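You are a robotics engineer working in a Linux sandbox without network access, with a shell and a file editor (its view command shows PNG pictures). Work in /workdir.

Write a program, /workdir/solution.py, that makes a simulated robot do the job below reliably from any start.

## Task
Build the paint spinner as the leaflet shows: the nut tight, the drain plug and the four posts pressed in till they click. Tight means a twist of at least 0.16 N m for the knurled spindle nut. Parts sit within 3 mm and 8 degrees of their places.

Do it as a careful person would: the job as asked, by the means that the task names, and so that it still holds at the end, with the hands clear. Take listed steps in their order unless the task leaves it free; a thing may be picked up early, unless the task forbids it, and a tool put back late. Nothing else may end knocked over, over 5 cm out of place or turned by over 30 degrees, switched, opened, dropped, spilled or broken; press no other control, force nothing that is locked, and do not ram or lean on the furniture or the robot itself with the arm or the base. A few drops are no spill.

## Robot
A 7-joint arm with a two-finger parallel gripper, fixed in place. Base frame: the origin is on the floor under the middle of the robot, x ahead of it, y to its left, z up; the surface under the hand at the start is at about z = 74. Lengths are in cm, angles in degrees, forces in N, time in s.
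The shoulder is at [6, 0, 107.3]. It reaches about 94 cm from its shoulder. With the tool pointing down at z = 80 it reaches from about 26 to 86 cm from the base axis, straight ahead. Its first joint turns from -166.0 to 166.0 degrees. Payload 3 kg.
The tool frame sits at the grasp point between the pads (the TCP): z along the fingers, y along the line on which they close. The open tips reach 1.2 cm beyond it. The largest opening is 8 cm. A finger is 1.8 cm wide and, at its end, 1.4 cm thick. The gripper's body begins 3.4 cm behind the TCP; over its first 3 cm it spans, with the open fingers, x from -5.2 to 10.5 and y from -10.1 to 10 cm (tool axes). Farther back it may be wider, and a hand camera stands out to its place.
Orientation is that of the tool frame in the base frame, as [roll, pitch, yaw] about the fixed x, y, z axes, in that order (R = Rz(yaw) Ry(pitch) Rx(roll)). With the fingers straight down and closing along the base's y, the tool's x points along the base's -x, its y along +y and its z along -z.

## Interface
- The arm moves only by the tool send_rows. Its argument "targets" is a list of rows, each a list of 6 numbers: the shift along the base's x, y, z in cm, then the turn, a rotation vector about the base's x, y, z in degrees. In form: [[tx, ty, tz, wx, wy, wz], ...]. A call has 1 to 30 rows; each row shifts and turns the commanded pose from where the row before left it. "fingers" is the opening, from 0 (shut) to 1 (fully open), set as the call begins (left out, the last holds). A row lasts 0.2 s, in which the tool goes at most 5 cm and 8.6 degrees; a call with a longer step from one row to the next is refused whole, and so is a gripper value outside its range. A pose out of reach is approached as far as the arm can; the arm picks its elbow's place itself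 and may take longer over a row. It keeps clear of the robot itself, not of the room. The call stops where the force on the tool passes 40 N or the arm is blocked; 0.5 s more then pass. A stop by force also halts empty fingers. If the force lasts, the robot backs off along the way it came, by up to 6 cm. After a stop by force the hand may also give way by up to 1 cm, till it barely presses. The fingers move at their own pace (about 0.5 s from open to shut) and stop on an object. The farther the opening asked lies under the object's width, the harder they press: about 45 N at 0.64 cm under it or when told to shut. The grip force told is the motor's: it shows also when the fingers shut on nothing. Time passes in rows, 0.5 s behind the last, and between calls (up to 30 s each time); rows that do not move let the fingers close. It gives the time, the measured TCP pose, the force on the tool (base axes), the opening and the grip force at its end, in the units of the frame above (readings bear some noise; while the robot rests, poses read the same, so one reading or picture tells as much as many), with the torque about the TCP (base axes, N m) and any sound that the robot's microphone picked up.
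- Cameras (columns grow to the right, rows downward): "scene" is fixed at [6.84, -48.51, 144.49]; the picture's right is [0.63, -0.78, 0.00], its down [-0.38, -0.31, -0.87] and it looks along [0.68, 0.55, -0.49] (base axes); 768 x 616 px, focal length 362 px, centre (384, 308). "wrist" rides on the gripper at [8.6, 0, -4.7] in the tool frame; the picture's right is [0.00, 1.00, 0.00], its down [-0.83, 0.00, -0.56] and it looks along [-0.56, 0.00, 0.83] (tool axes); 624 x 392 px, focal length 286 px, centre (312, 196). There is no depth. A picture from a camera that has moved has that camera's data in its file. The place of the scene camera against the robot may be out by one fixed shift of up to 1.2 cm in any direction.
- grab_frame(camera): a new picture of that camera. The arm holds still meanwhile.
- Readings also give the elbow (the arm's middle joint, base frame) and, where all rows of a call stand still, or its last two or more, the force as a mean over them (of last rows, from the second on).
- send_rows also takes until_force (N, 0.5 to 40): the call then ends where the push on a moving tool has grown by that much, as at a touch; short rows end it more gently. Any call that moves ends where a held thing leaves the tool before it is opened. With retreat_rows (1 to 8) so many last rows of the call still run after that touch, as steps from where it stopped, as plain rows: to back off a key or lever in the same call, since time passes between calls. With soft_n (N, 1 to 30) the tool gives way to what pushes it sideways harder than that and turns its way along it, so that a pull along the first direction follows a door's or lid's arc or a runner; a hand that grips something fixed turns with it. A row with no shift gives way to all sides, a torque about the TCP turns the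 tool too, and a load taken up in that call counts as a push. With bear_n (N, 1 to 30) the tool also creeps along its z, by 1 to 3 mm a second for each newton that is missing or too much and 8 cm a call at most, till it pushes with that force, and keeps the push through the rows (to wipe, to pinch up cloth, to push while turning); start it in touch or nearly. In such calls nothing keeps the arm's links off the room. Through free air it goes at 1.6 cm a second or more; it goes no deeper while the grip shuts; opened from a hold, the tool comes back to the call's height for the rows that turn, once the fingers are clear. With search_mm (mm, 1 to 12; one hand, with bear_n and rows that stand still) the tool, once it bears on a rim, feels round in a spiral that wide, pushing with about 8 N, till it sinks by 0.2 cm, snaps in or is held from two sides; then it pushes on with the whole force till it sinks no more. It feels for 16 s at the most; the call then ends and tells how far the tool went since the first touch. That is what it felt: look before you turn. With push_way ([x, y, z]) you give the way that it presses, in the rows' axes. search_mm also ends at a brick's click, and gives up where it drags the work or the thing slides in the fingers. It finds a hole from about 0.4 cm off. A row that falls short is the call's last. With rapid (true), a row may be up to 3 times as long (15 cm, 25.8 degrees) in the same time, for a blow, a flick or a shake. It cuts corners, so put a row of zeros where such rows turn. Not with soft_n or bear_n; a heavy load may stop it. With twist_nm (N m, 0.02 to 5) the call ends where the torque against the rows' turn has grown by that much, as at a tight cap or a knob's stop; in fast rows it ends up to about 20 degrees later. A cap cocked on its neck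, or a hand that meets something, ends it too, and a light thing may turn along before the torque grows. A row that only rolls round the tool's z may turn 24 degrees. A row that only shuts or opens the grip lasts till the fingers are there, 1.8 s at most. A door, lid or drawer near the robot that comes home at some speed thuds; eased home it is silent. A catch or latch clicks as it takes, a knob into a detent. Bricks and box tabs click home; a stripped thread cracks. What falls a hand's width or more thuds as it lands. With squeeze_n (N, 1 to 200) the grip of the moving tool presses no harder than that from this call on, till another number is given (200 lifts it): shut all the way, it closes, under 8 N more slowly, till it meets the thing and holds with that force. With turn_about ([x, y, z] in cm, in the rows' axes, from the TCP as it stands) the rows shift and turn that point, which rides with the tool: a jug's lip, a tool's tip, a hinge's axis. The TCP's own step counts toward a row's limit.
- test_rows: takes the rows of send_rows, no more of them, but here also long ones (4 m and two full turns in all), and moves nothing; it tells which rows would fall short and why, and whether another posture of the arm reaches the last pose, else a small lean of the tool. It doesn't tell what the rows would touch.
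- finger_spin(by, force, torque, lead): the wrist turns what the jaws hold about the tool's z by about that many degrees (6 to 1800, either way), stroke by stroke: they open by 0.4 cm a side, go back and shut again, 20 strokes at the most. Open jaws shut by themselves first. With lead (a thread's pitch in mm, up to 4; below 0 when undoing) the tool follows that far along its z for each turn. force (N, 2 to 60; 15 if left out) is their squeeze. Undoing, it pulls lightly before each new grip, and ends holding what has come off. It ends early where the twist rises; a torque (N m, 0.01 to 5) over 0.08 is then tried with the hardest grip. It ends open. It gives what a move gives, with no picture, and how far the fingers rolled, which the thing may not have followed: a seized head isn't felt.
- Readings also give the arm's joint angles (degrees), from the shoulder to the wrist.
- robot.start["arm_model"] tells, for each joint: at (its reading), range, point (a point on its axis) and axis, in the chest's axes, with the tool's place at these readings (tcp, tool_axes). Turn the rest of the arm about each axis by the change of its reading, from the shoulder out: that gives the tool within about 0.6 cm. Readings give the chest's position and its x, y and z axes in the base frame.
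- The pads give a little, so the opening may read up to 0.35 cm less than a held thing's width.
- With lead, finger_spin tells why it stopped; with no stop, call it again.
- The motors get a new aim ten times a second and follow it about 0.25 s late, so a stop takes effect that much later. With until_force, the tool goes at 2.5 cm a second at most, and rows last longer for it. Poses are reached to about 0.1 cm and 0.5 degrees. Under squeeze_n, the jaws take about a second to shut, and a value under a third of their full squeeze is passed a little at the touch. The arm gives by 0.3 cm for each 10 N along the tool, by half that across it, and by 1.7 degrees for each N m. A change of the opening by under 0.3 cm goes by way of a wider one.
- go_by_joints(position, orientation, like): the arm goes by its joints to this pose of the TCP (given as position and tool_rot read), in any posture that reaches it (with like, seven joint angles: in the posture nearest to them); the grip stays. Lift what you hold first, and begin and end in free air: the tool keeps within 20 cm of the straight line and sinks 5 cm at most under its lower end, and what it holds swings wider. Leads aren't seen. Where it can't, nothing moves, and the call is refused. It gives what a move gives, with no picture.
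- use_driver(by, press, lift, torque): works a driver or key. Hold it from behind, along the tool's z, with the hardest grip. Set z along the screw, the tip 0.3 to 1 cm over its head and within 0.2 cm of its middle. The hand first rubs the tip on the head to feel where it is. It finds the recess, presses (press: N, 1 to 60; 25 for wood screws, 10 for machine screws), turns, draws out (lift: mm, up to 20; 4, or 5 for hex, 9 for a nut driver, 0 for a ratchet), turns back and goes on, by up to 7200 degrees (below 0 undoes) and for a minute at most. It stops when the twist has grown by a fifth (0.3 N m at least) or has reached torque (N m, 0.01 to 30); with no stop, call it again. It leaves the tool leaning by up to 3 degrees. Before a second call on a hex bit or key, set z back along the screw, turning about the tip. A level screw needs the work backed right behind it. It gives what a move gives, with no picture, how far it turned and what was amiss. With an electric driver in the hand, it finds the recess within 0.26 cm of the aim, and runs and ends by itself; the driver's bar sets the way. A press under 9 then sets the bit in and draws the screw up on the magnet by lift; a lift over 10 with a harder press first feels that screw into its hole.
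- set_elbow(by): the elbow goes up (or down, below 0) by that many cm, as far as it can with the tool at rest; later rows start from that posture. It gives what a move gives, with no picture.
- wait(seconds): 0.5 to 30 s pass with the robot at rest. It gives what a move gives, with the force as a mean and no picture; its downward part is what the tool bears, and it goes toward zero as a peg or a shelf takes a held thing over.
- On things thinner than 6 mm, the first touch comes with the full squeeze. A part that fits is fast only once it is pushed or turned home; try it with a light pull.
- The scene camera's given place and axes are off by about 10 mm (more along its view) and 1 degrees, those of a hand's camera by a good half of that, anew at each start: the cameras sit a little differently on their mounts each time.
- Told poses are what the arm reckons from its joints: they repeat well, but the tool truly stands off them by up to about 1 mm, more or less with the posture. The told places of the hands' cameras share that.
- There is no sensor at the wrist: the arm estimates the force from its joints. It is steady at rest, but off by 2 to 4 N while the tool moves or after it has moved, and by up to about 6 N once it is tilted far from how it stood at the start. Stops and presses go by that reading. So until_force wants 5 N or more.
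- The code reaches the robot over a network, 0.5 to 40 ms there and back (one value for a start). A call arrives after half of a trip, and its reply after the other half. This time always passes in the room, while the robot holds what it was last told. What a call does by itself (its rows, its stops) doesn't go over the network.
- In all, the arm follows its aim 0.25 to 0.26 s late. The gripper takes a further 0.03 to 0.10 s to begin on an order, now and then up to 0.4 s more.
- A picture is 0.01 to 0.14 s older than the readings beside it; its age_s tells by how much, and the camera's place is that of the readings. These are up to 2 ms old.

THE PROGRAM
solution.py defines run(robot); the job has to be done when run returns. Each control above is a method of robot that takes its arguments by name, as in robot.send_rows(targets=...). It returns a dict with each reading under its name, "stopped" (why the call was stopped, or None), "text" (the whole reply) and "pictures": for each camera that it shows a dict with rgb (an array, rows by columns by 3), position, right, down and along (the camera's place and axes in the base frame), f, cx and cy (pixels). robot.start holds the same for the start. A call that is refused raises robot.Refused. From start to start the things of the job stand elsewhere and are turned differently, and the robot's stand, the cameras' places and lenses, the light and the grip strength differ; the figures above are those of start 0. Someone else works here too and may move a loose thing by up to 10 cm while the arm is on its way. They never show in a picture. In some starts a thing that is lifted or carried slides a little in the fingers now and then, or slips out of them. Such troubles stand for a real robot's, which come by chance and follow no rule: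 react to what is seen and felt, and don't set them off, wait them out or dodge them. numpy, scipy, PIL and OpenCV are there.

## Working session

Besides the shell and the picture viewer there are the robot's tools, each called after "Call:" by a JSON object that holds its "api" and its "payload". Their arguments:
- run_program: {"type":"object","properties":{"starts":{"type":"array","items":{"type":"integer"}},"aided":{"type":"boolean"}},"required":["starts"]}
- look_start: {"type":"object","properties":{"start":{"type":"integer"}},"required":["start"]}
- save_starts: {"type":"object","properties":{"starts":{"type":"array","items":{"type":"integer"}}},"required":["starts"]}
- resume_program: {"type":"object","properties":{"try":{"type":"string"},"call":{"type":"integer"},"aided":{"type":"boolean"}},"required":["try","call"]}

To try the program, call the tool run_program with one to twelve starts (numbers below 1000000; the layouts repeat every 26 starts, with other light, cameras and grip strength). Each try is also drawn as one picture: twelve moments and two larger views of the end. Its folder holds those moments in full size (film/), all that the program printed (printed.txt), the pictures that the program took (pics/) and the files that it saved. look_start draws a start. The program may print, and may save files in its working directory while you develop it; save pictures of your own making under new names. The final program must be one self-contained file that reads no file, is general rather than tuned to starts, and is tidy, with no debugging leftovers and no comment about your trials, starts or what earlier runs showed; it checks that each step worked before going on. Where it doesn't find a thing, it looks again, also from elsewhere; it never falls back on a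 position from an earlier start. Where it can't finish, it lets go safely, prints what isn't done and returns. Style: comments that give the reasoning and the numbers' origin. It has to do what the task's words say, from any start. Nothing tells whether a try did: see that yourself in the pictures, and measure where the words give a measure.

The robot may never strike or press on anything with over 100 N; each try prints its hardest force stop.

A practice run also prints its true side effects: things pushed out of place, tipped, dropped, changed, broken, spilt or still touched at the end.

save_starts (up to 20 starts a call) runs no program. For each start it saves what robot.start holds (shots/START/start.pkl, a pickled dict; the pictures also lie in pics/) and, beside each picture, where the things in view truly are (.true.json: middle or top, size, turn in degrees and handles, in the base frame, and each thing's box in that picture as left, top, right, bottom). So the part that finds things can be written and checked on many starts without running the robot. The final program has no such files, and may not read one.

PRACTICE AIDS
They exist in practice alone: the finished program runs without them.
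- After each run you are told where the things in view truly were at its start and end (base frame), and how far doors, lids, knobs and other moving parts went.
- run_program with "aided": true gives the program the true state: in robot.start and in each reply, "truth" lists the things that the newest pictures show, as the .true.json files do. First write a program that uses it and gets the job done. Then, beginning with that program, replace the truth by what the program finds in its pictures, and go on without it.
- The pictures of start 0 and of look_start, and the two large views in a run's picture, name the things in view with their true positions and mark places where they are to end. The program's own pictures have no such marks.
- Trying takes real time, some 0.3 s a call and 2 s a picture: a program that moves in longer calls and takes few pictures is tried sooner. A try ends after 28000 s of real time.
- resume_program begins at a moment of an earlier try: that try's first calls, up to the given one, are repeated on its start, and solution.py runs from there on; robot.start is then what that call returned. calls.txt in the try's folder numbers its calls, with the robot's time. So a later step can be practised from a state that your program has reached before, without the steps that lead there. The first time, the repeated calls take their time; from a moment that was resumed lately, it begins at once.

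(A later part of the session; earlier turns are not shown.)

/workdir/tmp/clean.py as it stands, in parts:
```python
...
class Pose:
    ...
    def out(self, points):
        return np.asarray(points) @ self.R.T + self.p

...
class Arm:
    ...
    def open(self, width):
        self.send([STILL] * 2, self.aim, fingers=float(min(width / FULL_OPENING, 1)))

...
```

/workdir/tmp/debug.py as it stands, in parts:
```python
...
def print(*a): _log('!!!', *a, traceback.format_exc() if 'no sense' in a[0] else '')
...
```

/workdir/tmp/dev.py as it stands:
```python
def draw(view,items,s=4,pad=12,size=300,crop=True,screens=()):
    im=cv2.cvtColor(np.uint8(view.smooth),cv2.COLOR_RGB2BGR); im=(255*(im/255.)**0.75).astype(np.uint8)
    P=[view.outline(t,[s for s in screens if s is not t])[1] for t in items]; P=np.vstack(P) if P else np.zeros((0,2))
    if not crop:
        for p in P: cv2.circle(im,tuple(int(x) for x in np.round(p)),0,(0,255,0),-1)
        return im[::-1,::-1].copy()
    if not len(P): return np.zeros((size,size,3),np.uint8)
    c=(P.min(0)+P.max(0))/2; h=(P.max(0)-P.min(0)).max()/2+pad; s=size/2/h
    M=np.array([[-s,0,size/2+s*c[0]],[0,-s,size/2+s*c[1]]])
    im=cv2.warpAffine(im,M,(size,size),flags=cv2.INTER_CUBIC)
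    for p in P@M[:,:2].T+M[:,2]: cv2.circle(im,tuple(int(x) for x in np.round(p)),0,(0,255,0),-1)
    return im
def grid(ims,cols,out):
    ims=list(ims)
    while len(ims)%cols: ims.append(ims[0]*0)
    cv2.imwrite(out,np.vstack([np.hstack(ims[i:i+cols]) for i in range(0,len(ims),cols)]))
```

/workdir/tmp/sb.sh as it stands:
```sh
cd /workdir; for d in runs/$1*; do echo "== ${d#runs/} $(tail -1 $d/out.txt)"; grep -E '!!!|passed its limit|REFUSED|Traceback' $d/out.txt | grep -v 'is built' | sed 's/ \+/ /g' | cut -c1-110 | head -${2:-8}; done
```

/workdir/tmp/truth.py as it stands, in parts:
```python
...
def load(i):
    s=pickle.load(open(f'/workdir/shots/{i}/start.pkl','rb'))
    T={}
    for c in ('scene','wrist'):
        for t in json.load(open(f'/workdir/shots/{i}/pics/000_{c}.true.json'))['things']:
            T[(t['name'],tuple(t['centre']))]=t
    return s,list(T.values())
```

Call:
{"api": "run_program", "payload": {"starts": [204,205,206,207,208,209,210,211,212,213,214,215], "aided": true}}

```text
start 204: the program ran to its end; ended at 1192 s after 631 calls; force stops 0; side effects: none; picture: runs/064_start204/film.png
truly, at the start (base frame, cm): splash bowl middle [73.0, 48.4, 76.5], turned 110.0 degrees; spacer sleeve middle [83.6, -8.5, 74.7], turned 147.0 degrees; ball bearing middle [53.5, -30.7, 74.5], turned -34.0 degrees; paint shield middle [86.5, -32.9, 74.6], turned -176.0 degrees; spinner hub middle [56.0, -1.1, 75.6], turned 136.0 degrees; wide washer middle [78.6, -31.3, 74.1], turned -58.0 degrees; red spinner arm middle [58.4, -14.0, 75.3], turned -4.0 degrees; yellow spinner arm middle [64.8, -22.6, 75.7], turned -6.0 degrees; drain plug middle [72.4, -41.0, 75.3], turned -151.0 degrees; red canvas post middle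 [49.6, 2.4, 76.0], turned -22.0 degrees; red canvas post middle [75.9, -6.2, 76.0], turned -75.0 degrees; yellow canvas post middle [81.2, -14.1, 75.6], turned -153.0 degrees; yellow canvas post middle [78.8, -26.9, 75.6], turned 116.0 degrees; knurled spindle nut middle [66.1, -42.9, 74.7], turned 173.0 degrees; cast spinner foot middle [69.0, 8.0, 81.4], turned -90.0 degrees
truly, at the end (base frame, cm): splash bowl middle [68.9, 7.9, 78.5], turned -91.0 degrees; paint shield middle [69.0, 8.0, 83.3], turned 44.0 degrees; spinner hub middle [69.0, 8.0, 85.6], turned -89.0 degrees; wide washer middle [69.0, 8.0, 87.3], turned 174.0 degrees; red spinner arm middle [69.0, 8.0, 86.0], turned 91.0 degrees; yellow spinner arm middle [69.0, 8.0, 86.8], turned 0.0 degrees; drain plug middle [59.5, 8.1, 77.3], turned 151.0 degrees; red canvas post middle [69.2, 0.1, 87.7], turned -23.0 degrees; red canvas post middle [68.8, 16.0, 87.7], turned -164.0 degrees; yellow canvas post middle [77.0, 8.0, 88.1], turned -145.0 degrees; yellow canvas post middle [61.0, 8.1, 88.1], turned 125.0 degrees; knurled spindle nut middle [69.0, 8.0, 88.2], turned -177.0 degrees; cast spinner foot middle [69.0, 8.0, 81.4], turned -90.0 degrees

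start 205: the program ran to its end; ended at 4545 s after 2495 calls; force stops 4, the hardest at 40 N; side effects: none; picture: runs/064_start205/film.png
truly, at the start (base frame, cm): splash bowl middle [69.2, 47.4, 76.5], turned 27.0 degrees; spacer sleeve middle [57.5, -12.5, 74.7], turned 13.0 degrees; ball bearing middle [59.6, -18.0, 74.5], turned -47.0 degrees; paint shield middle [40.6, -25.5, 74.6], turned 120.0 degrees; spinner hub middle [85.7, -34.6, 75.6], turned 170.0 degrees; wide washer middle [61.9, -26.0, 74.1], turned -57.0 degrees; red spinner arm middle [66.7, -3.9, 75.8], turned 2.0 degrees; yellow spinner arm middle [72.9, -12.2, 75.6], turned 16.0 degrees; drain plug middle [60.6, 5.0, 75.3], turned 61.0 degrees; red canvas post middle [53.8, -2.2, 76.0], turned -54.0 degrees; red canvas post middle [41.4, 3.9, 76.0], turned 42.0 degrees; yellow canvas post middle [87.7, -7.8, 75.6], turned -131.0 degrees; yellow canvas post middle [81.3, 14.3, 75.6], turned 84.0 degrees; knurled spindle nut middle [90.4, -2.7, 74.7], turned -71.0 degrees
truly, at the end (base frame, cm): splash bowl middle [69.2, 18.1, 78.5], turned -87.0 degrees; spacer sleeve middle [69.2, 18.0, 80.9], turned 41.0 degrees; paint shield middle [69.2, 18.0, 83.3], turned 142.0 degrees; spinner hub middle [69.3, 18.0, 85.6], turned -1.0 degrees; wide washer middle [69.3, 18.0, 87.3], turned 34.0 degrees; red spinner arm middle [69.3, 18.0, 86.0], turned 89.0 degrees; yellow spinner arm middle [69.3, 18.0, 86.8], turned -1.0 degrees; drain plug middle [59.8, 17.6, 77.3], turned 163.0 degrees; red canvas post middle [69.5, 26.0, 87.7], turned 32.0 degrees; red canvas post middle [69.1, 10.0, 87.7], turned -6.0 degrees; yellow canvas post middle [61.3, 18.2, 88.1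], turned 159.0 degrees; yellow canvas post middle [77.3, 17.8, 88.1], turned -176.0 degrees; knurled spindle nut middle [69.2, 18.0, 88.2], turned 124.0 degrees; cast spinner foot middle [69.2, 18.0, 81.4], turned -88.0 degrees

start 206: the program ran to its end; ended at 1027 s after 535 calls; force stops 0; side effects: none; picture: runs/064_start206/film.png
truly, at the start (base frame, cm): splash bowl middle [56.4, 59.6, 76.5], turned 120.0 degrees; spacer sleeve middle [82.2, -10.3, 74.7], turned 91.0 degrees; ball bearing middle [44.8, 0.2, 74.5], turned -149.0 degrees; paint shield middle [53.8, -10.8, 74.6], turned 157.0 degrees; spinner hub middle [71.9, -3.1, 75.6], turned -103.0 degrees; wide washer middle [74.4, -12.2, 74.1], turned -109.0 degrees; red spinner arm middle [69.2, 10.2, 75.8], turned 3.0 degrees; yellow spinner arm middle [69.5, 4.1, 75.8], turned -8.0 degrees; drain plug middle [53.4, 10.6, 75.3], turned -143.0 degrees; red canvas post middle [46.8, 27.0, 76.0], turned 128.0 degrees; red canvas post middle [52.4, 27.0, 76.0], turned -16.0 degrees; yellow canvas post middle [43.1, 27.3, 75.6], turned -83.0 degrees; yellow canvas post middle [81.3, 11.9, 75.6], turned 67.0 degrees; knurled spindle nut middle [82.7, -2.2, 74.7], turned -53.0 degrees
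truly, at the end (base frame, cm): splash bowl middle [69.1, 32.9, 78.5], turned -93.0 degrees; spacer sleeve middle [69.0, 33.1, 80.9], turned 122.0 degrees; paint shield middle [69.0, 33.0, 83.3], turned -173.0 degrees; spinner hub middle [69.0, 33.0, 85.6], turned 180.0 degrees; wide washer middle [69.0, 33.0, 87.3], turned -74.0 degrees; red spinner arm middle [69.0, 33.0, 86.0], turned 90.0 degrees; yellow spinner arm middle [69.0, 33.0, 86.8], turned 180.0 degrees; drain plug middle [59.7, 33.5, 77.3], turned -143.0 degrees; red canvas post middle [69.0, 25.0, 87.7], turned 148.0 degrees; red canvas post middle [69.0, 41.0, 87.7], turned 16.0 degrees; yellow canvas post middle [61.0, 33.0, 88.1], turned -53.0 degrees; yellow canvas post middle [77.0, 33.0, 88.1], turned 27.0 degrees; knurled spindle nut middle [69.0, 33.0, 88.2], turned -23.0 degrees; cast spinner foot middle [69.0, 33.0, 81.4], turned -90.0 degrees

start 207: the program ran to its end; ended at 1209 s after 658 calls; force stops 0; side effects: none; picture: runs/064_start207/film.png
truly, at the start (base frame, cm): splash bowl middle [13.7, 79.4, 76.5], turned 17.0 degrees; spacer sleeve middle [52.8, 11.4, 74.7], turned -135.0 degrees; ball bearing middle [41.9, 45.4, 74.5], turned -111.0 degrees; paint shield middle [78.4, 18.3, 74.6], turned -91.0 degrees; spinner hub middle [42.6, 28.7, 75.6], turned 62.0 degrees; wide washer middle [54.7, 31.1, 74.1], turned -22.0 degrees; red spinner arm middle [65.8, 51.0, 75.5], turned 41.0 degrees; yellow spinner arm middle [67.1, 39.3, 74.4], turned 44.0 degrees; drain plug middle [29.1, 50.6, 75.3], turned -142.0 degrees; red canvas post middle [52.8, 67.7, 76.0], turned 71.0 degrees; red canvas post middle [33.8, 71.9, 76.0], turned 93.0 degrees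; yellow canvas post middle [56.7, 60.2, 75.6], turned -21.0 degrees; yellow canvas post middle [78.7, 32.0, 75.6], turned 53.0 degrees; knurled spindle nut middle [59.2, 27.1, 74.7], turned 80.0 degrees; cast spinner foot middle [43.1, 61.5, 81.4], turned -45.0 degrees
truly, at the end (base frame, cm): splash bowl middle [43.2, 61.5, 78.5], turned -46.0 degrees; spacer sleeve middle [43.1, 61.6, 80.9], turned -74.0 degrees; paint shield middle [43.1, 61.5, 83.3], turned -31.0 degrees; spinner hub middle [43.1, 61.5, 85.6], turned 44.0 degrees; wide washer middle [43.2, 61.5, 87.3], turned 46.0 degrees; red spinner arm middle [43.1, 61.6, 86.0], turned 135.0 degrees; yellow spinner arm middle [43.1, 61.6, 86.8], turned 45.0 degrees; drain plug middle [36.4, 55.0, 77.3], turned 79.0 degrees; red canvas post middle [37.5, 67.3, 87.7], turned 141.0 degrees; red canvas post middle [48.8, 55.9, 87.7], turned -138.0 degrees; yellow canvas post middle [37.4, 56.0, 88.1], turned -41.0 degrees; yellow canvas post middle [48.8, 67.2, 88.1], turned 112.0 degrees; knurled spindle nut middle [43.1, 61.5, 88.2], turned 139.0 degrees; cast spinner foot middle [43.1, 61.5, 81.4], turned -45.0 degrees

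start 208: the program ran to its end; ended at 1241 s after 675 calls; force stops 0; side effects: none; picture: runs/064_start208/film.png
truly, at the start (base frame, cm): splash bowl middle [69.7, 63.0, 76.5], turned -144.0 degrees; spacer sleeve middle [58.0, 23.6, 74.7], turned 122.0 degrees; ball bearing middle [55.4, 18.6, 74.5], turned 81.0 degrees; paint shield middle [73.5, -22.7, 74.6], turned -83.0 degrees; spinner hub middle [49.0, 9.8, 75.6], turned -113.0 degrees; wide washer middle [83.7, -2.4, 74.1], turned -55.0 degrees; red spinner arm middle [77.0, 9.7, 75.8], turned 1.0 degrees; yellow spinner arm middle [76.5, 4.6, 75.8], turned -2.0 degrees; drain plug middle [83.7, -9.0, 75.3], turned -135.0 degrees; red canvas post middle [65.0, -11.0, 76.0], turned -34.0 degrees; red canvas post middle [87.6, 33.9, 76.0], turned 36.0 degrees; yellow canvas post middle [88.5, 15.4, 75.6], turned 41.0 degrees; yellow canvas post middle [82.4, 14.0, 75.6], turned 73.0 degrees; knurled spindle nut middle [65.5, -1.1, 74.7], turned -122.0 degrees
truly, at the end (base frame, cm): splash bowl middle [74.0, 32.9, 78.5], turned -90.0 degrees; spacer sleeve middle [74.0, 32.9, 80.9], turned 142.0 degrees; paint shield middle [74.0, 32.9, 83.3], turned -53.0 degrees; spinner hub middle [74.0, 32.9, 85.6], turned 178.0 degrees; wide washer middle [74.1, 32.9, 87.3], turned -17.0 degrees; red spinner arm middle [74.1, 33.0, 86.0], turned 88.0 degrees; yellow spinner arm middle [74.1, 33.0, 86.8], turned 177.0 degrees; red canvas post middle [73.7, 25.0, 87.7], turned -14.0 degrees; red canvas post middle [74.4, 41.0, 87.7], turned 93.0 degrees; yellow canvas post middle [66.1, 33.3, 88.1], turned -39.0 degrees; yellow canvas post middle [82.1, 32.6, 88.1], turned 1.0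 degrees; knurled spindle nut middle [74.0, 32.9, 88.2], turned -112.0 degrees; cast spinner foot middle [74.0, 32.9, 81.4], turned -88.0 degrees

start 209: the program ran to its end; ended at 1044 s after 550 calls; force stops 0; side effects: none; picture: runs/064_start209/film.png
truly, at the start (base frame, cm): splash bowl middle [11.8, 80.3, 76.5], turned -48.0 degrees; spacer sleeve middle [70.0, 36.5, 74.7], turned 96.0 degrees; ball bearing middle [51.8, 51.0, 74.5], turned -146.0 degrees; paint shield middle [66.0, 15.2, 74.6], turned -123.0 degrees; spinner hub middle [47.8, 29.3, 75.6], turned 146.0 degrees; wide washer middle [66.3, 25.9, 74.1], turned -49.0 degrees; red spinner arm middle [58.4, 43.2, 75.8], turned 46.0 degrees; yellow spinner arm middle [65.6, 43.0, 75.8], turned 44.0 degrees; drain plug middle [35.8, 34.2, 75.3], turned 90.0 degrees; red canvas post middle [23.2, 65.7, 76.0], turned -134.0 degrees; red canvas post middle [57.1, 47.3, 74.7], turned -123.0 degrees; yellow canvas post middle [29.9, 63.9, 75.6], turned -99.0 degrees; yellow canvas post middle [85.6, 34.4, 75.6], turned 23.0 degrees; knurled spindle nut middle [56.0, 14.6, 74.7], turned 121.0 degrees; cast spinner foot middle [43.1, 61.5, 81.4], turned -45.0 degrees
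truly, at the end (base frame, cm): splash bowl middle [43.2, 61.4, 78.5], turned -46.0 degrees; spacer sleeve middle [43.1, 61.5, 80.9], turned -174.0 degrees; paint shield middle [43.1, 61.5, 83.3], turned -63.0 degrees; spinner hub middle [43.1, 61.5, 85.6], turned 135.0 degrees; wide washer middle [43.1, 61.5, 87.3], turned 16.0 degrees; red spinner arm middle [43.1, 61.6, 86.0], turned 135.0 degrees; yellow spinner arm middle [43.1, 61.6, 86.8], turned 44.0 degrees; drain plug middle [36.4, 54.9, 77.3], turned 140.0 degrees; red canvas post middle [37.5, 67.2, 87.7], turned -74.0 degrees; red canvas post middle [48.8, 55.9, 87.7], turned -63.0 degrees; yellow canvas post middle [48.9, 67.2, 88.1], turned -100.0 degrees; yellow canvas post middle [37.4, 56.0, 88.1], turned 43.0 degrees; knurled spindle nut middle [43.1, 61.5, 88.2], turned -180.0 degrees; cast spinner foot middle [43.1, 61.5, 81.4], turned -45.0 degrees

start 210: the program ran to its end; ended at 1273 s after 687 calls; force stops 0; side effects: none; picture: runs/064_start210/film.png
truly, at the start (base frame, cm): splash bowl middle [70.4, 52.8, 76.5], turned 58.0 degrees; spacer sleeve middle [39.2, -5.4, 74.7], turned 20.0 degrees; ball bearing middle [52.1, -28.8, 74.5], turned 89.0 degrees; paint shield middle [85.4, -20.0, 74.6], turned 43.0 degrees; spinner hub middle [70.5, -38.8, 75.6], turned -89.0 degrees; wide washer middle [76.4, -22.3, 74.1], turned -98.0 degrees; red spinner arm middle [71.3, -6.0, 75.8], turned -3.0 degrees; yellow spinner arm middle [68.6, -13.4, 75.5], turned 6.0 degrees; drain plug middle [59.7, -1.0, 75.3], turned -28.0 degrees; red canvas post middle [54.9, 15.0, 76.0], turned 138.0 degrees; red canvas post middle [43.0, 0.1, 76.0], turned 61.0 degrees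; yellow canvas post middle [41.5, 9.0, 75.6], turned -77.0 degrees; yellow canvas post middle [54.8, 1.6, 74.7], turned -86.0 degrees; knurled spindle nut middle [62.4, -22.4, 74.7], turned -84.0 degrees; cast spinner foot middle [69.0, 18.0, 81.4], turned -90.0 degrees
truly, at the end (base frame, cm): splash bowl middle [68.9, 18.0, 78.5], turned -91.0 degrees; spacer sleeve middle [69.0, 18.0, 80.9], turned -72.0 degrees; paint shield middle [69.0, 18.0, 83.3], turned -79.0 degrees; spinner hub middle [69.0, 18.0, 85.6], turned -179.0 degrees; wide washer middle [69.0, 18.0, 87.3], turned -88.0 degrees; red spinner arm middle [68.9, 18.0, 86.0], turned 91.0 degrees; yellow spinner arm middle [69.0, 18.0, 86.8], turned 1.0 degrees; drain plug middle [59.5, 18.1, 77.3], turned 61.0 degrees; red canvas post middle [68.8, 26.0, 87.7], turned 155.0 degrees; red canvas post middle [69.0, 10.0, 87.7], turned -73.0 degrees; yellow canvas post middle [61.0, 17.9, 88.1], turned -107.0 degrees; yellow canvas post middle [77.0, 18.1, 88.1], turned -122.0 degrees; knurled spindle nut middle [69.0, 18.0, 88.2], turned -64.0 degrees; cast spinner foot middle [69.0, 18.0, 81.4], turned -90.0 degrees

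start 211: the program ran to its end; ended at 1052 s after 549 calls; force stops 0; side effects: none; picture: runs/064_start211/film.png
truly, at the start (base frame, cm): splash bowl middle [61.9, 51.6, 76.5], turned -82.0 degrees; spacer sleeve middle [39.0, -4.5, 74.7], turned 175.0 degrees; ball bearing middle [44.3, -20.6, 74.5], turned -81.0 degrees; paint shield middle [76.9, -31.5, 74.6], turned 166.0 degrees; spinner hub middle [44.8, -1.8, 75.6], turned 96.0 degrees; wide washer middle [79.3, -23.3, 74.1], turned -107.0 degrees; red spinner arm middle [71.2, -4.5, 75.8], turned 9.0 degrees; yellow spinner arm middle [74.1, -11.7, 75.8], turned 5.0 degrees; drain plug middle [85.8, -0.7, 75.3], turned -111.0 degrees; red canvas post middle [73.4, -22.2, 76.0], turned 102.0 degrees; red canvas post middle [82.3, 9.4, 76.0], turned 6.0 degrees; yellow canvas post middle [53.3, 30.1, 75.6], turned -81.0 degrees; yellow canvas post middle [93.3, -15.0, 75.6], turned -96.0 degrees; knurled spindle nut middle [63.4, -17.7, 74.7], turned -9.0 degrees
truly, at the end (base frame, cm): splash bowl middle [69.1, 17.9, 78.5], turned -91.0 degrees; spacer sleeve middle [69.0, 17.9, 80.9], turned -47.0 degrees; paint shield middle [69.0, 17.9, 83.3], turned -175.0 degrees; spinner hub middle [69.1, 18.0, 85.6], turned 89.0 degrees; wide washer middle [69.0, 17.9, 87.3], turned -81.0 degrees; red spinner arm middle [69.1, 18.0, 86.0], turned 90.0 degrees; yellow spinner arm middle [69.1, 18.0, 86.8], turned -2.0 degrees; drain plug middle [59.7, 18.0, 77.3], turned 79.0 degrees; red canvas post middle [69.0, 10.0, 87.7], turned 112.0 degrees; red canvas post middle [69.2, 26.0, 87.7], turned -114.0 degrees; yellow canvas post middle [77.1, 17.8, 88.1], turned -73.0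 degrees; yellow canvas post middle [61.1, 18.2, 88.1], turned 103.0 degrees; knurled spindle nut middle [69.0, 18.0, 88.2], turned 10.0 degrees; cast spinner foot middle [69.0, 18.0, 81.4], turned -90.0 degrees

start 212: the program ran to its end; ended at 1216 s after 651 calls; force stops 0; side effects: none; picture: runs/064_start212/film.png
truly, at the start (base frame, cm): splash bowl middle [69.3, 46.0, 76.5], turned -10.0 degrees; spacer sleeve middle [49.0, 13.2, 74.7], turned -162.0 degrees; ball bearing middle [78.2, -25.7, 74.5], turned -106.0 degrees; paint shield middle [91.7, -12.5, 74.6], turned -85.0 degrees; spinner hub middle [52.4, -6.5, 75.6], turned 40.0 degrees; wide washer middle [60.7, -28.4, 74.1], turned -119.0 degrees; red spinner arm middle [70.5, -4.5, 75.8], turned 6.0 degrees; yellow spinner arm middle [71.0, -13.8, 75.2], turned 0.0 degrees; drain plug middle [80.1, -20.9, 75.3], turned -67.0 degrees; red canvas post middle [42.3, -12.2, 76.0], turned 173.0 degrees; red canvas post middle [82.5, 20.2, 76.0], turned -73.0 degrees; yellow canvas post middle [65.7, 5.0, 75.6], turned -6.0 degrees; yellow canvas post middle [85.4, 7.7, 75.6], turned -177.0 degrees; knurled spindle nut middle [60.4, 4.3, 74.7], turned -99.0 degrees
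truly, at the end (base frame, cm): splash bowl middle [69.0, 18.1, 78.5], turned -89.0 degrees; spacer sleeve middle [69.0, 17.9, 80.9], turned -136.0 degrees; paint shield middle [69.0, 17.9, 83.3], turned 124.0 degrees; spinner hub middle [69.0, 18.0, 85.6], turned 1.0 degrees; wide washer middle [69.0, 18.0, 87.3], turned -86.0 degrees; red spinner arm middle [68.9, 18.0, 86.0], turned 92.0 degrees; yellow spinner arm middle [69.0, 18.0, 86.8], turned 1.0 degrees; drain plug middle [59.6, 17.9, 77.3], turned -152.0 degrees; red canvas post middle [69.2, 10.0, 87.7], turned -157.0 degrees; red canvas post middle [68.7, 26.0, 87.7], turned -42.0 degrees; yellow canvas post middle [77.0, 18.2, 88.1], turned -104.0 degrees; yellow canvas post middle [61.0, 17.9, 88.1], turned 63.0 degrees; knurled spindle nut middle [69.0, 18.0, 88.2], turned 11.0 degrees; cast spinner foot middle [69.0, 18.0, 81.4], turned -90.0 degrees

start 213: the program ran to its end; ended at 1276 s after 666 calls; force stops 0; side effects: none; picture: runs/064_start213/film.png
truly, at the start (base frame, cm): splash bowl middle [73.8, -0.6, 76.5], turned 130.0 degrees; spacer sleeve middle [31.3, -60.0, 74.7], turned 42.0 degrees; ball bearing middle [33.6, -47.5, 74.5], turned -47.0 degrees; paint shield middle [32.8, -78.1, 74.6], turned 26.0 degrees; spinner hub middle [53.2, -19.4, 75.6], turned 105.0 degrees; wide washer middle [28.6, -64.0, 74.7], turned -128.0 degrees; red spinner arm middle [45.5, -51.0, 75.8], turned -46.0 degrees; yellow spinner arm middle [39.8, -59.4, 75.1], turned -45.0 degrees; drain plug middle [69.3, -48.4, 75.3], turned -123.0 degrees; red canvas post middle [41.7, -28.6, 76.0], turned 107.0 degrees; red canvas post middle [76.4, -38.0, 76.0], turned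 -69.0 degrees; yellow canvas post middle [51.9, -63.3, 75.6], turned 79.0 degrees; yellow canvas post middle [47.7, -72.0, 75.6], turned -4.0 degrees; knurled spindle nut middle [64.4, -51.6, 74.7], turned 6.0 degrees; cast spinner foot middle [61.5, -36.1, 81.4], turned -135.0 degrees
truly, at the end (base frame, cm): splash bowl middle [61.4, -36.0, 78.5], turned -133.0 degrees; spacer sleeve middle [61.5, -36.1, 80.9], turned 1.0 degrees; paint shield middle [61.5, -36.0, 83.3], turned -5.0 degrees; spinner hub middle [61.5, -36.0, 85.6], turned 136.0 degrees; wide washer middle [61.5, -36.0, 87.3], turned 69.0 degrees; red spinner arm middle [61.5, -36.0, 86.0], turned 46.0 degrees; yellow spinner arm middle [61.6, -36.0, 86.8], turned 136.0 degrees; drain plug middle [54.6, -29.5, 77.3], turned -113.0 degrees; red canvas post middle [56.0, -41.7, 87.7], turned 67.0 degrees; red canvas post middle [67.1, -30.3, 87.7], turned 102.0 degrees; yellow canvas post middle [67.3, -41.7, 88.1], turned 49.0 degrees; yellow canvas post middle [55.9, -30.4, 88.1], turned 36.0 degrees; knurled spindle nut middle [61.5, -36.0, 88.2], turned 46.0 degrees; cast spinner foot middle [61.5, -36.0, 81.4], turned -135.0 degrees

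start 214: the program ran to its end; ended at 1115 s after 625 calls; force stops 0; side effects: none; picture: runs/064_start214/film.png
truly, at the start (base frame, cm): splash bowl middle [67.7, 61.6, 76.5], turned 49.0 degrees; spacer sleeve middle [56.6, -4.2, 74.7], turned -163.0 degrees; ball bearing middle [53.6, 9.3, 74.5], turned 26.0 degrees; paint shield middle [87.9, -18.3, 74.6], turned -91.0 degrees; spinner hub middle [64.4, -31.1, 75.6], turned 82.0 degrees; wide washer middle [58.0, -18.9, 74.1], turned -79.0 degrees; red spinner arm middle [69.3, -0.4, 75.8], turned -3.0 degrees; yellow spinner arm middle [70.4, -10.6, 74.4], turned 10.0 degrees; drain plug middle [83.8, 1.5, 75.3], turned -5.0 degrees; red canvas post middle [85.9, 5.3, 76.0], turned 25.0 degrees; red canvas post middle [82.8, 9.5, 76.0], turned 171.0 degrees; yellow canvas post middle [49.1, -4.0, 75.6], turned -56.0 degrees; yellow canvas post middle [80.7, 24.1, 75.6], turned -130.0 degrees; knurled spindle nut middle [44.3, -12.6, 74.7], turned 45.0 degrees; cast spinner foot middle [69.0, 23.0, 81.4], turned -90.0 degrees
truly, at the end (base frame, cm): splash bowl middle [69.0, 22.9, 78.5], turned -91.0 degrees; spacer sleeve middle [69.0, 23.0, 80.9], turned -136.0 degrees; paint shield middle [69.0, 22.9, 83.3], turned -61.0 degrees; spinner hub middle [69.0, 23.0, 85.6], turned 1.0 degrees; wide washer middle [69.0, 23.0, 87.3], turned -57.0 degrees; red spinner arm middle [69.0, 23.0, 86.0], turned 91.0 degrees; yellow spinner arm middle [69.0, 23.0, 86.8], turned 1.0 degrees; drain plug middle [59.6, 23.1, 77.3], turned -25.0 degrees; red canvas post middle [69.1, 15.0, 87.7], turned 36.0 degrees; red canvas post middle [68.8, 31.0, 87.7], turned 102.0 degrees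; yellow canvas post middle [61.0, 22.9, 88.1], turned -36.0 degrees; yellow canvas post middle [77.0, 23.1, 88.1], turned -99.0 degrees; knurled spindle nut middle [69.0, 23.0, 88.2], turned 85.0 degrees; cast spinner foot middle [69.0, 23.0, 81.4], turned -90.0 degrees

start 215: the program ran to its end; ended at 1175 s after 634 calls; force stops 0; side effects: none; picture: runs/064_start215/film.png
truly, at the start (base frame, cm): splash bowl middle [62.0, 58.0, 76.5], turned 50.0 degrees; spacer sleeve middle [48.9, -5.5, 74.7], turned -33.0 degrees; ball bearing middle [50.3, 7.4, 74.5], turned 142.0 degrees; paint shield middle [57.1, -25.2, 74.6], turned 161.0 degrees; spinner hub middle [61.6, 15.9, 75.6], turned 113.0 degrees; wide washer middle [69.6, -13.7, 75.0], turned -69.0 degrees; red spinner arm middle [70.1, 5.3, 75.8], turned 1.0 degrees; yellow spinner arm middle [69.5, -0.8, 75.8], turned 0.0 degrees; drain plug middle [52.0, 21.9, 75.3], turned -11.0 degrees; red canvas post middle [76.9, -12.5, 76.0], turned 14.0 degrees; red canvas post middle [91.4, -6.2, 76.0], turned 150.0 degrees; yellow canvas post middle [47.2, 27.2, 75.6], turned -52.0 degrees; yellow canvas post middle [82.0, 15.9, 75.6], turned -122.0 degrees; knurled spindle nut middle [68.2, -7.6, 74.7], turned 151.0 degrees
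truly, at the end (base frame, cm): splash bowl middle [68.9, 28.0, 78.5], turned -92.0 degrees; spacer sleeve middle [69.0, 28.1, 80.9], turned -13.0 degrees; paint shield middle [69.0, 28.1, 83.3], turned -179.0 degrees; spinner hub middle [69.0, 28.1, 85.6], turned -90.0 degrees; wide washer middle [69.0, 28.1, 87.3], turned -174.0 degrees; red spinner arm middle [69.0, 28.2, 86.0], turned 90.0 degrees; yellow spinner arm middle [69.0, 28.2, 86.8], turned 0.0 degrees; drain plug middle [59.5, 28.3, 77.3], turned -61.0 degrees; red canvas post middle [69.0, 20.2, 87.7], turned 34.0 degrees; red canvas post middle [69.0, 36.2, 87.7], turned 161.0 degrees; yellow canvas post middle [61.0, 28.1, 88.1], turned -22.0 degrees; yellow canvas post middle [77.0, 28.2, 88.1], turned 128.0 degrees; knurled spindle nut middle [69.0, 28.1, 88.2], turned 171.0 degrees; cast spinner foot middle [69.0, 28.1, 81.4], turned -82.0 degrees
```

```bash
cd /workdir; sh tmp/sb.sh 064 40
```

```text
== 064_start204  631 END clock 1192.3 cpu 106 pictures 121
 335 !!! Setback: the yellow arm slipped out of the fingers. 
== 064_start205 2495 END clock 4545.0 cpu 560 pictures 540
 787 !!! Setback: the yellow post slipped out of the fingers. 
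 901 !!! Setback: the yellow post is not to be seen. 
1018 !!! Setback: the yellow post is not to be seen. 
1149 !!! Setback: the yellow post is not to be seen. 
1257 !!! Setback: the foot has not come along. 
1386 ~ send_rows [63.62, 5.05, 76.44] F [1.9, -1.9, 1.2] w 0.0 stopped in row 16: the force on the tool passed
1411 ~ send_rows [66.78, 5.19, 76.47] F [2.5, -1.1, 0.8] w 0.0 stopped in row 12: the force on the tool passed
1474 !!! Setback: no grip brings the yellow post to its place. 
1653 !!! Setback: the yellow post is beyond reach. 
1881 !!! Setback: the yellow arm has moved. 
2048 !!! Setback: the red arm slipped out of the fingers. 
2340 ~ send_rows [84.88, 5.46, 76.16] F [1.9, -2.0, -1.4] w 0.0 stopped in row 13: the force on the tool passe
2366 ~ send_rows [84.21, -2.16, 76.64] F [1.8, -1.3, -0.6] w 0.0 stopped in row 3: the force on the tool passe
2410 !!! Setback: no grip brings the yellow post to its place. 
== 064_start206  535 END clock 1026.6 cpu 75 pictures 99
== 064_start207  658 END clock 1209.0 cpu 94 pictures 114
== 064_start208  675 END clock 1240.5 cpu 113 pictures 121
== 064_start209  550 END clock 1043.8 cpu 90 pictures 102
== 064_start210  687 END clock 1273.2 cpu 120 pictures 133
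 253 !!! Setback: the fingers missed the hub. 
 591 !!! Setback: the yellow post does not click. 
== 064_start211  549 END clock 1052.0 cpu 93 pictures 104
== 064_start212  651 END clock 1216.5 cpu 128 pictures 125
 174 !!! Setback: the plug slipped out of the fingers. 
== 064_start213  666 END clock 1276.1 cpu 118 pictures 125
 262 !!! Setback: the fingers missed the shield. 
== 064_start214  625 END clock 1115.2 cpu 83 pictures 113
 292 !!! Setback: the hub has moved. 
== 064_start215  634 END clock 1174.9 cpu 98 pictures 120
```

```bash
cd /workdir && sed -n '/^ 780/,$p' runs/064_start205/out.txt | sed 's/ \+/ /g' | cut -c1-170 | head -150
```

```text
(no output)
```

```bash
cd /workdir && cat tmp/data.py | head -60
```

```text
import glob,json,pickle,time,sys,os
for _f in sorted(glob.glob('/workdir/src/*.py')): exec(compile(open(_f).read(),_f,'exec'))
exec(open('/workdir/tmp/dev.py').read())
np.set_printoptions(precision=2,suppress=True,linewidth=200)
KIND={'splash bowl':'bowl','spacer sleeve':'sleeve','ball bearing':'bearing','paint shield':'shield','spinner hub':'hub','wide washer':'washer','red spinner arm':'red arm','yellow spinner arm':'yellow arm','drain plug':'plug','red canvas post':'red post','yellow canvas post':'yellow post','knurled spindle nut':'nut','cast spinner foot':'foot','leaflet':'leaflet'}
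def picture(f):
    j=json.load(open(f[:-4]+'.json')); j['rgb']=cv2.imread(f)[...,::-1].copy(); return j
def load_run(d):
    L=json.load(open(d+'/log.json')); fs=sorted(glob.glob(d+'/pics/*_wrist.png'))[1:]
    assert len(fs)==len(L),(len(fs),len(L))
    lens=Lens(); views=[]; T={}
    for l,f in zip(L,fs):
        v=View(picture(f),lens,l['opening']); v.tag=l['tag']; v.truth=l['truth']; views.append(v)
        for t in l['truth']:
            T.setdefault((t['name'],tuple(np.round(t['centre'][:2])) if 'post' in t['name'] else 0),t)
    T=[dict(t,kind=KIND[t['name']]) for t in T.values()]
    return views,lens,T
RUNS=sorted(glob.glob('/workdir/runs/016_start*'),key=lambda d:int(d.split('start')[1]))
PAL={0:(255,0,255),BARE:(60,80,110),WOOD:(150,200,255),GREY:(200,200,200),BLACK:(0,0,0),SLATE:(130,90,50),BLUE:(255,80,0),GREEN:(0,200,0),RED:(0,0,255),YELLOW:(0,255,255),KNOWN:(90,130,90)}
def labels(c):
    im=np.zeros((*c.shape,3),np.uint8)
    for k,v in PAL.items(): im[c==k]=v
    return im
def crop(v,p,half,size=200,lab=False,things=()):
    im=labels(v.colours) if lab else cv2.cvtColor(np.uint8(255*(v.smooth/255)**.75),cv2.COLOR_RGB2BGR)
    p=np.array(p,float); c=v.pixels(p); s=size/2/(half*v.f/v.camera.into(p)[2]); M=np.array([[-s,0,size/2+s*c[0]],[0,-s,size/2+s*c[1]]])
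    im=cv2.warpAffine(im,M,(size,size),flags=cv2.INTER_NEAREST if lab else cv2.INTER_CUBIC)
    for t in things:
        for q in v.outline(t,without(things,t))[1]@M[:,:2].T+M[:,2]: cv2.circle(im,tuple(int(x) for x in np.round(q)),0,(0,255,0),-1)
    return im
def load_det(n):
    d=[r for r in RUNS if r.endswith('start%d'%n)][0]; views,lens,T=load_run(d)
    val,lens.table_tint,th=pickle.load(open('tmp/det_%d.pkl'%n,'rb')); lens.set(val)
    for v in views: v.mask_fingers()
    return views,lens,T,[Thing(k,Pose(p,R)) for k,p,R in th]
class Rec: pass
def records(d,tag=None,ns=None):
    d=glob.glob('/workdir/runs/'+d)[0] if not d.startswith('/') else d
    fs=sorted(glob.glob(d+'/pics/*_wrist.png'),key=lambda f:int(os.path.basename(f).split('_')[0])); R=pickle.load(open(d+'/rec.pkl','rb'))
    for r,f in zip(R,fs[-len(R):]):
        if tag and tag not in r['tags'] or ns and r['n'] not in ns: continue
        o=Rec(); o.__dict__.update(r); o.dir=d; lens=Lens(); lens.set(r['lens']); lens.table_tint=r['tint']; o.lens=lens
        o.view=View(picture(f),lens,r['opening']); o.tool=Pose(*r['tool'])
        for k in ('fixtures','built','loose','missing'): setattr(o,k,[Thing(a,Pose(p,R)) for a,p,R in r[k]])
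        o.things=o.fixtures+o.built+o.loose
        if r['held']: o.grip=Pose(*r['grip']); o.held=Thing(r['held'],o.tool@o.grip.inverse())
        yield o
def job(r):
    j=Builder.__new__(Builder); j.fixtures,j.built,j.loose,j.missing=r.fixtures,r.built,r.loose,r.missing; j.held=None; j.shunned=[]; j.foot=r.built[0]; j.back=r.back
    j.arm=Rec(); j.arm.lens=r.lens; j.arm.aim=r.tool; j.table=pickle.load(open(r.dir+'/table.pkl','rb')); return j
def groups(d,tag,ns=None):
    G=[]
    for r in records(d,tag,ns):
        if G and r.n-G[-1][-1].n<6 and r.tags[:2]==G[-1][-1].tags[:2]: G[-1].append(r)
        else:
            if G: yield G[-1]
            G=[[r]]
    if G: yield G[-1]
```

```bash
cd /workdir && awk '$1>=775' runs/064_start205/out.txt | sed 's/ \+/ /g' | cut -c1-150 | head -130
```

```text
 775 confirm support 0.74 yellow post true [87.7, -7.8, 75.6] err [ 0.15 -0.04 0.05] tilt 0/0
 787 ~ send_rows [63.84, 1.23, 83.56] F [1.4, -1.3, 1.1] w 0.0 stopped in row 1: the held thing left the tool; the commanded pose is now the measured 
 787 LOSE check_hold yellow post true [76.9, 18.3, 88.1] err [-13.06 -17.07 -5.49] tilt 0/0
 787 !!! Setback: the yellow post slipped out of the fingers. 
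 795 mount yellow post 1
 795 seek yellow post
 901 !!! Setback: the yellow post is not to be seen. 
 910 mount yellow post 2
 910 seek yellow post
1018 !!! Setback: the yellow post is not to be seen. 
1027 mount yellow post 3
1044 foot now foot true [62.6, 13.3, 81.4] err [0.06 0.07 0.05] tilt 0/0
1044 seek yellow post
1149 !!! Setback: the yellow post is not to be seen. 
1158 tighten
1165 ~ finger_spin [62.69, 13.37, 89.16] F [0.1, -1.7, 1.3] w 4.29 2.0 the twist at the wrist rose to the torque asked for
1169 twist 0.20
1173 twist 0.20
1177 twist 0.00
1181 twist 0.00
1185 twist 0.29
1199 ~ send_rows [68.26, 17.3, 88.77] F [1.3, 0.4, 0.6] w 0.0 stopped in row 30: the held thing left the tool; the commanded pose is now the measured 
1216 ~ send_rows [68.45, 17.6, 88.77] F [5.1, 1.7, -2.2] w 0.0 stopped in row 12: the held thing left the tool; the commanded pose is now the measured
1233 ~ send_rows [69.0, 18.01, 88.82] F [1.8, -2.6, -1.2] w 0.0 stopped in row 13: the held thing left the tool; the commanded pose is now the measure
1249 ~ send_rows [69.92, 18.32, 88.85] F [1.3, -2.0, 0.8] w 0.0 stopped in row 16: the held thing left the tool; the commanded pose is now the measure
1257 !!! Setback: the foot has not come along. 
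1289 foot now foot true [69.2, 18.0, 81.4] err [0.11 0.02 0.05] tilt 0/0
1289 tighten
1299 ~ finger_spin [69.28, 18.03, 89.12] F [2.0, -1.3, 0.2] w 4.29 2.0 the twist at the wrist rose to the torque asked for
1303 twist 0.24
1307 twist 0.19
1311 twist 0.00
1315 twist 0.06
1319 twist 0.07
1325 mount yellow post 0
1333 ~ send_rows [65.86, 17.89, 88.75] F [2.2, -1.7, 1.6] w 0.0 stopped in row 16: the held thing left the tool; the commanded pose is now the measure
1358 foot now foot true [61.0, 18.2, 81.4] err [-0.1 -0.04 0.05] tilt 0/0
1358 seek yellow post
1377 inspected yellow post true [63.8, 4.5, 74.8] err [ 0.08 -0. -0.04] tilt 90/90
1377 shift yellow post
1377 nudge yellow post
1386 ~ send_rows [63.62, 5.05, 76.44] F [1.9, -1.9, 1.2] w 0.0 stopped in row 16: the force on the tool passed its limit at 40 N (the readings are fro
1386 LOSE find_again yellow post true [63.8, 4.5, 74.8] err [ 0.08 -0. -0.04] tilt 90/90
1386 seek yellow post
1404 inspected yellow post true [68.0, 5.0, 74.8] err [-0.02 -0.07 -0.02] tilt 90/90
1404 shift yellow post
1404 nudge yellow post
1411 ~ send_rows [66.78, 5.19, 76.47] F [2.5, -1.1, 0.8] w 0.0 stopped in row 12: the force on the tool passed its limit at 40 N (the readings are fro
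1411 LOSE find_again yellow post true [68.0, 5.0, 74.8] err [-0.02 -0.07 -0.02] tilt 90/90
1411 seek yellow post
1429 inspected yellow post true [70.1, 5.2, 74.7] err [ 0.05 -0.02 0.1 ] tilt 90/90
1429 shift yellow post
1429 nudge yellow post
1437 LOSE find_again yellow post true [70.1, 5.2, 74.7] err [ 0.05 -0.02 0.1 ] tilt 90/90
1437 seek yellow post
1452 inspected yellow post true [76.6, 5.5, 74.7] err [-0.01 0.01 0.05] tilt 89/90
1452 shift yellow post
1452 nudge yellow post
1459 LOSE find_again yellow post true [76.6, 5.5, 74.7] err [-0.01 0.01 0.05] tilt 89/90
1459 seek yellow post
1474 inspected yellow post true [81.0, 5.4, 74.7] err [ 0.07 -0.04 0.12] tilt 88/90
1474 !!! Setback: no grip brings the yellow post to its place. 
1481 tighten
1488 ~ finger_spin [60.95, 18.13, 89.25] F [0.2, -2.4, -0.2] w 4.29 2.0 the twist at the wrist rose to the torque asked for
1492 twist 0.25
1496 twist 0.00
1500 twist 0.07
1504 twist 0.00
1508 twist 0.18
1522 ~ send_rows [66.02, 18.12, 88.76] F [0.6, -2.4, 0.0] w 0.0 stopped in row 23: the held thing left the tool; the commanded pose is now the measure
1563 foot now foot true [69.2, 18.0, 81.4] err [0.12 0.02 0.05] tilt 0/0
1563 tighten
1571 ~ finger_spin [69.26, 18.04, 89.17] F [0.9, -1.5, 0.9] w 4.29 2.0 the twist at the wrist rose to the torque asked for
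1575 twist 0.19
1579 twist 0.22
1583 twist 0.13
1587 twist 0.00
1591 twist 0.29
1597 mount yellow post 0
1607 inspected yellow post true [81.0, 5.4, 74.7] err [ 0.1 -0.08 -0.13] tilt 88/90
1607 shift yellow post
1607 nudge yellow post
1613 LOSE find_again yellow post true [81.0, 5.4, 74.7] err [ 0.1 -0.08 -0.13] tilt 88/90
1613 seek yellow post
1627 inspected yellow post true [85.8, 5.7, 74.7] err [ 0.08 -0.01 0.08] tilt 89/90
1627 shift yellow post
1627 nudge yellow post
1634 LOSE find_again yellow post true [85.8, 5.7, 74.7] err [ 0.08 -0.01 0.08] tilt 89/90
1634 seek yellow post
1653 inspected yellow post true [86.5, 10.2, 74.7] err [ 0.1 -0.06 0.01] tilt 90/90
1653 shift yellow post
1653 nudge yellow post
1653 !!! Setback: the yellow post is beyond reach. 
1661 retrieve
1667 shift yellow post
1667 pick yellow post cost 0.0 lean 0/0 play 1.8 at [77.24 18.32 89.1 ]
1670 confirm support 0.78 yellow post true [77.1, 18.4, 88.1] err [-0.03 -0.01 0.05] tilt 0/0
1676 ~ send_rows [77.18, 18.33, 91.14] F [0.6, -0.3, 0.1] w 1.44 pop 
1676 set_down
1694 inspected yellow post true [58.0, 41.3, 75.6] err [ 0.06 -0.06 0.05] tilt 0/0
1694 retrieve
1701 shift red post
1701 pick red post cost 0.0 lean 0/0 play 1.8 at [69.6 9.93 89. ]
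1705 confirm support 0.81 red post true [69.5, 10.0, 87.7] err [-0. 0.03 0.05] tilt 0/0
1711 ~ send_rows [69.63, 9.95, 91.06] F [-0.2, 0.4, -1.1] w 1.44 pop 
1711 set_down
1728 inspected red post true [55.7, -16.2, 76.0] err [ 0.02 -0.05 0.05] tilt 0/0
1728 retrieve
1737 shift red post
1737 pick red post cost 0.0 lean 0/0 play 1.8 at [69.08 25.99 89. ]
1740 confirm support 0.55 red post true [68.8, 25.9, 87.7] err [ 0.19 -0.01 0.05] tilt 0/0
1746 ~ send_rows [69.05, 25.99, 91.12] F [1.3, -1.7, -0.3] w 1.44 pop 
1746 set_down
1762 inspected red post true [49.6, 36.5, 76.0] err [ 0.04 -0.03 0.05] tilt 0/0
1762 retrieve
1762 loosen
1773 ~ finger_spin [69.24, 18.01, 89.39] F [0.9, 0.0, -0.1] w 4.29 -720.0 
1778 ~ finger_spin [69.26, 18.0, 89.39] F [1.4, -2.1, -1.2] w 4.18 -720.0 
1782 ~ finger_spin [69.22, 17.97, 89.52] F [1.1, -3.2, 0.5] w 4.18 -720.0 
1786 ~ finger_spin [69.22, 17.9, 89.73] F [0.8, -0.2, -0.6] w 2.7 -170.0 it has come off its thread and is still held
1787 ~ send_rows [69.22, 17.89, 89.15] F [-1.0, -1.6, 2.0] w 2.7 stopped in row 6: the force on the tool changed by as much as was asked; the commande
1799 shift nut
1799 pick nut cost 0.0 lean 0/0 play 1.8 at [69.32 18.02 89.65]
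1802 confirm support 0.71 nut true [69.2, 18.0, 89.0] err [ 0.07 -0.04 0. ] tilt 0/0
1808 set_down
1825 inspected nut true [49.7, 45.1, 74.7] err [ 0.08 -0.07 0. ] tilt 0/0
1825 retrieve
1834 shift washer
1834 pick washer cost 1.1 lean 2/2 play 1.8 at [69.35 18.01 88.63]
1837 confirm support 0.85 washer true [69.2, 18.0, 87.3] err [ 0.03 -0.06 0. ] tilt 0/0
```

```bash
cd /workdir && cat > tmp/footyaw.py <<'E'
import pickle,sys,glob,numpy as np
for d in sorted(glob.glob('runs/'+sys.argv[1])):
    try: R=pickle.load(open(d+'/rec.pkl','rb'))
    except Exception: continue
    last=None; out=[]
    for r in R:
        for t in r.get('truth') or []:
            if t['name']=='cast spinner foot':
                y=t.get('yaw',t.get('turn'))
                if y is None: print(t); sys.exit()
                if last is None or abs(y-last[0])>=1.5: out.append('%s..%d:%.0f(%s)'%(last and last[1],r['n'],y,'/'.join(r['tags'][:3]))) ; last=[y,r['n']]
                last[1]=r['n']
    if len(out)>1: print(d,out)
E
python tmp/footyaw.py '06[0124]*'
```

```text
Traceback (most recent call last):
  File "/workdir/tmp/footyaw.py", line 8, in <module>
    if t['name']=='cast spinner foot':
       ~^^^^^^^^
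TypeError: string indices must be integers, not 'str'
```

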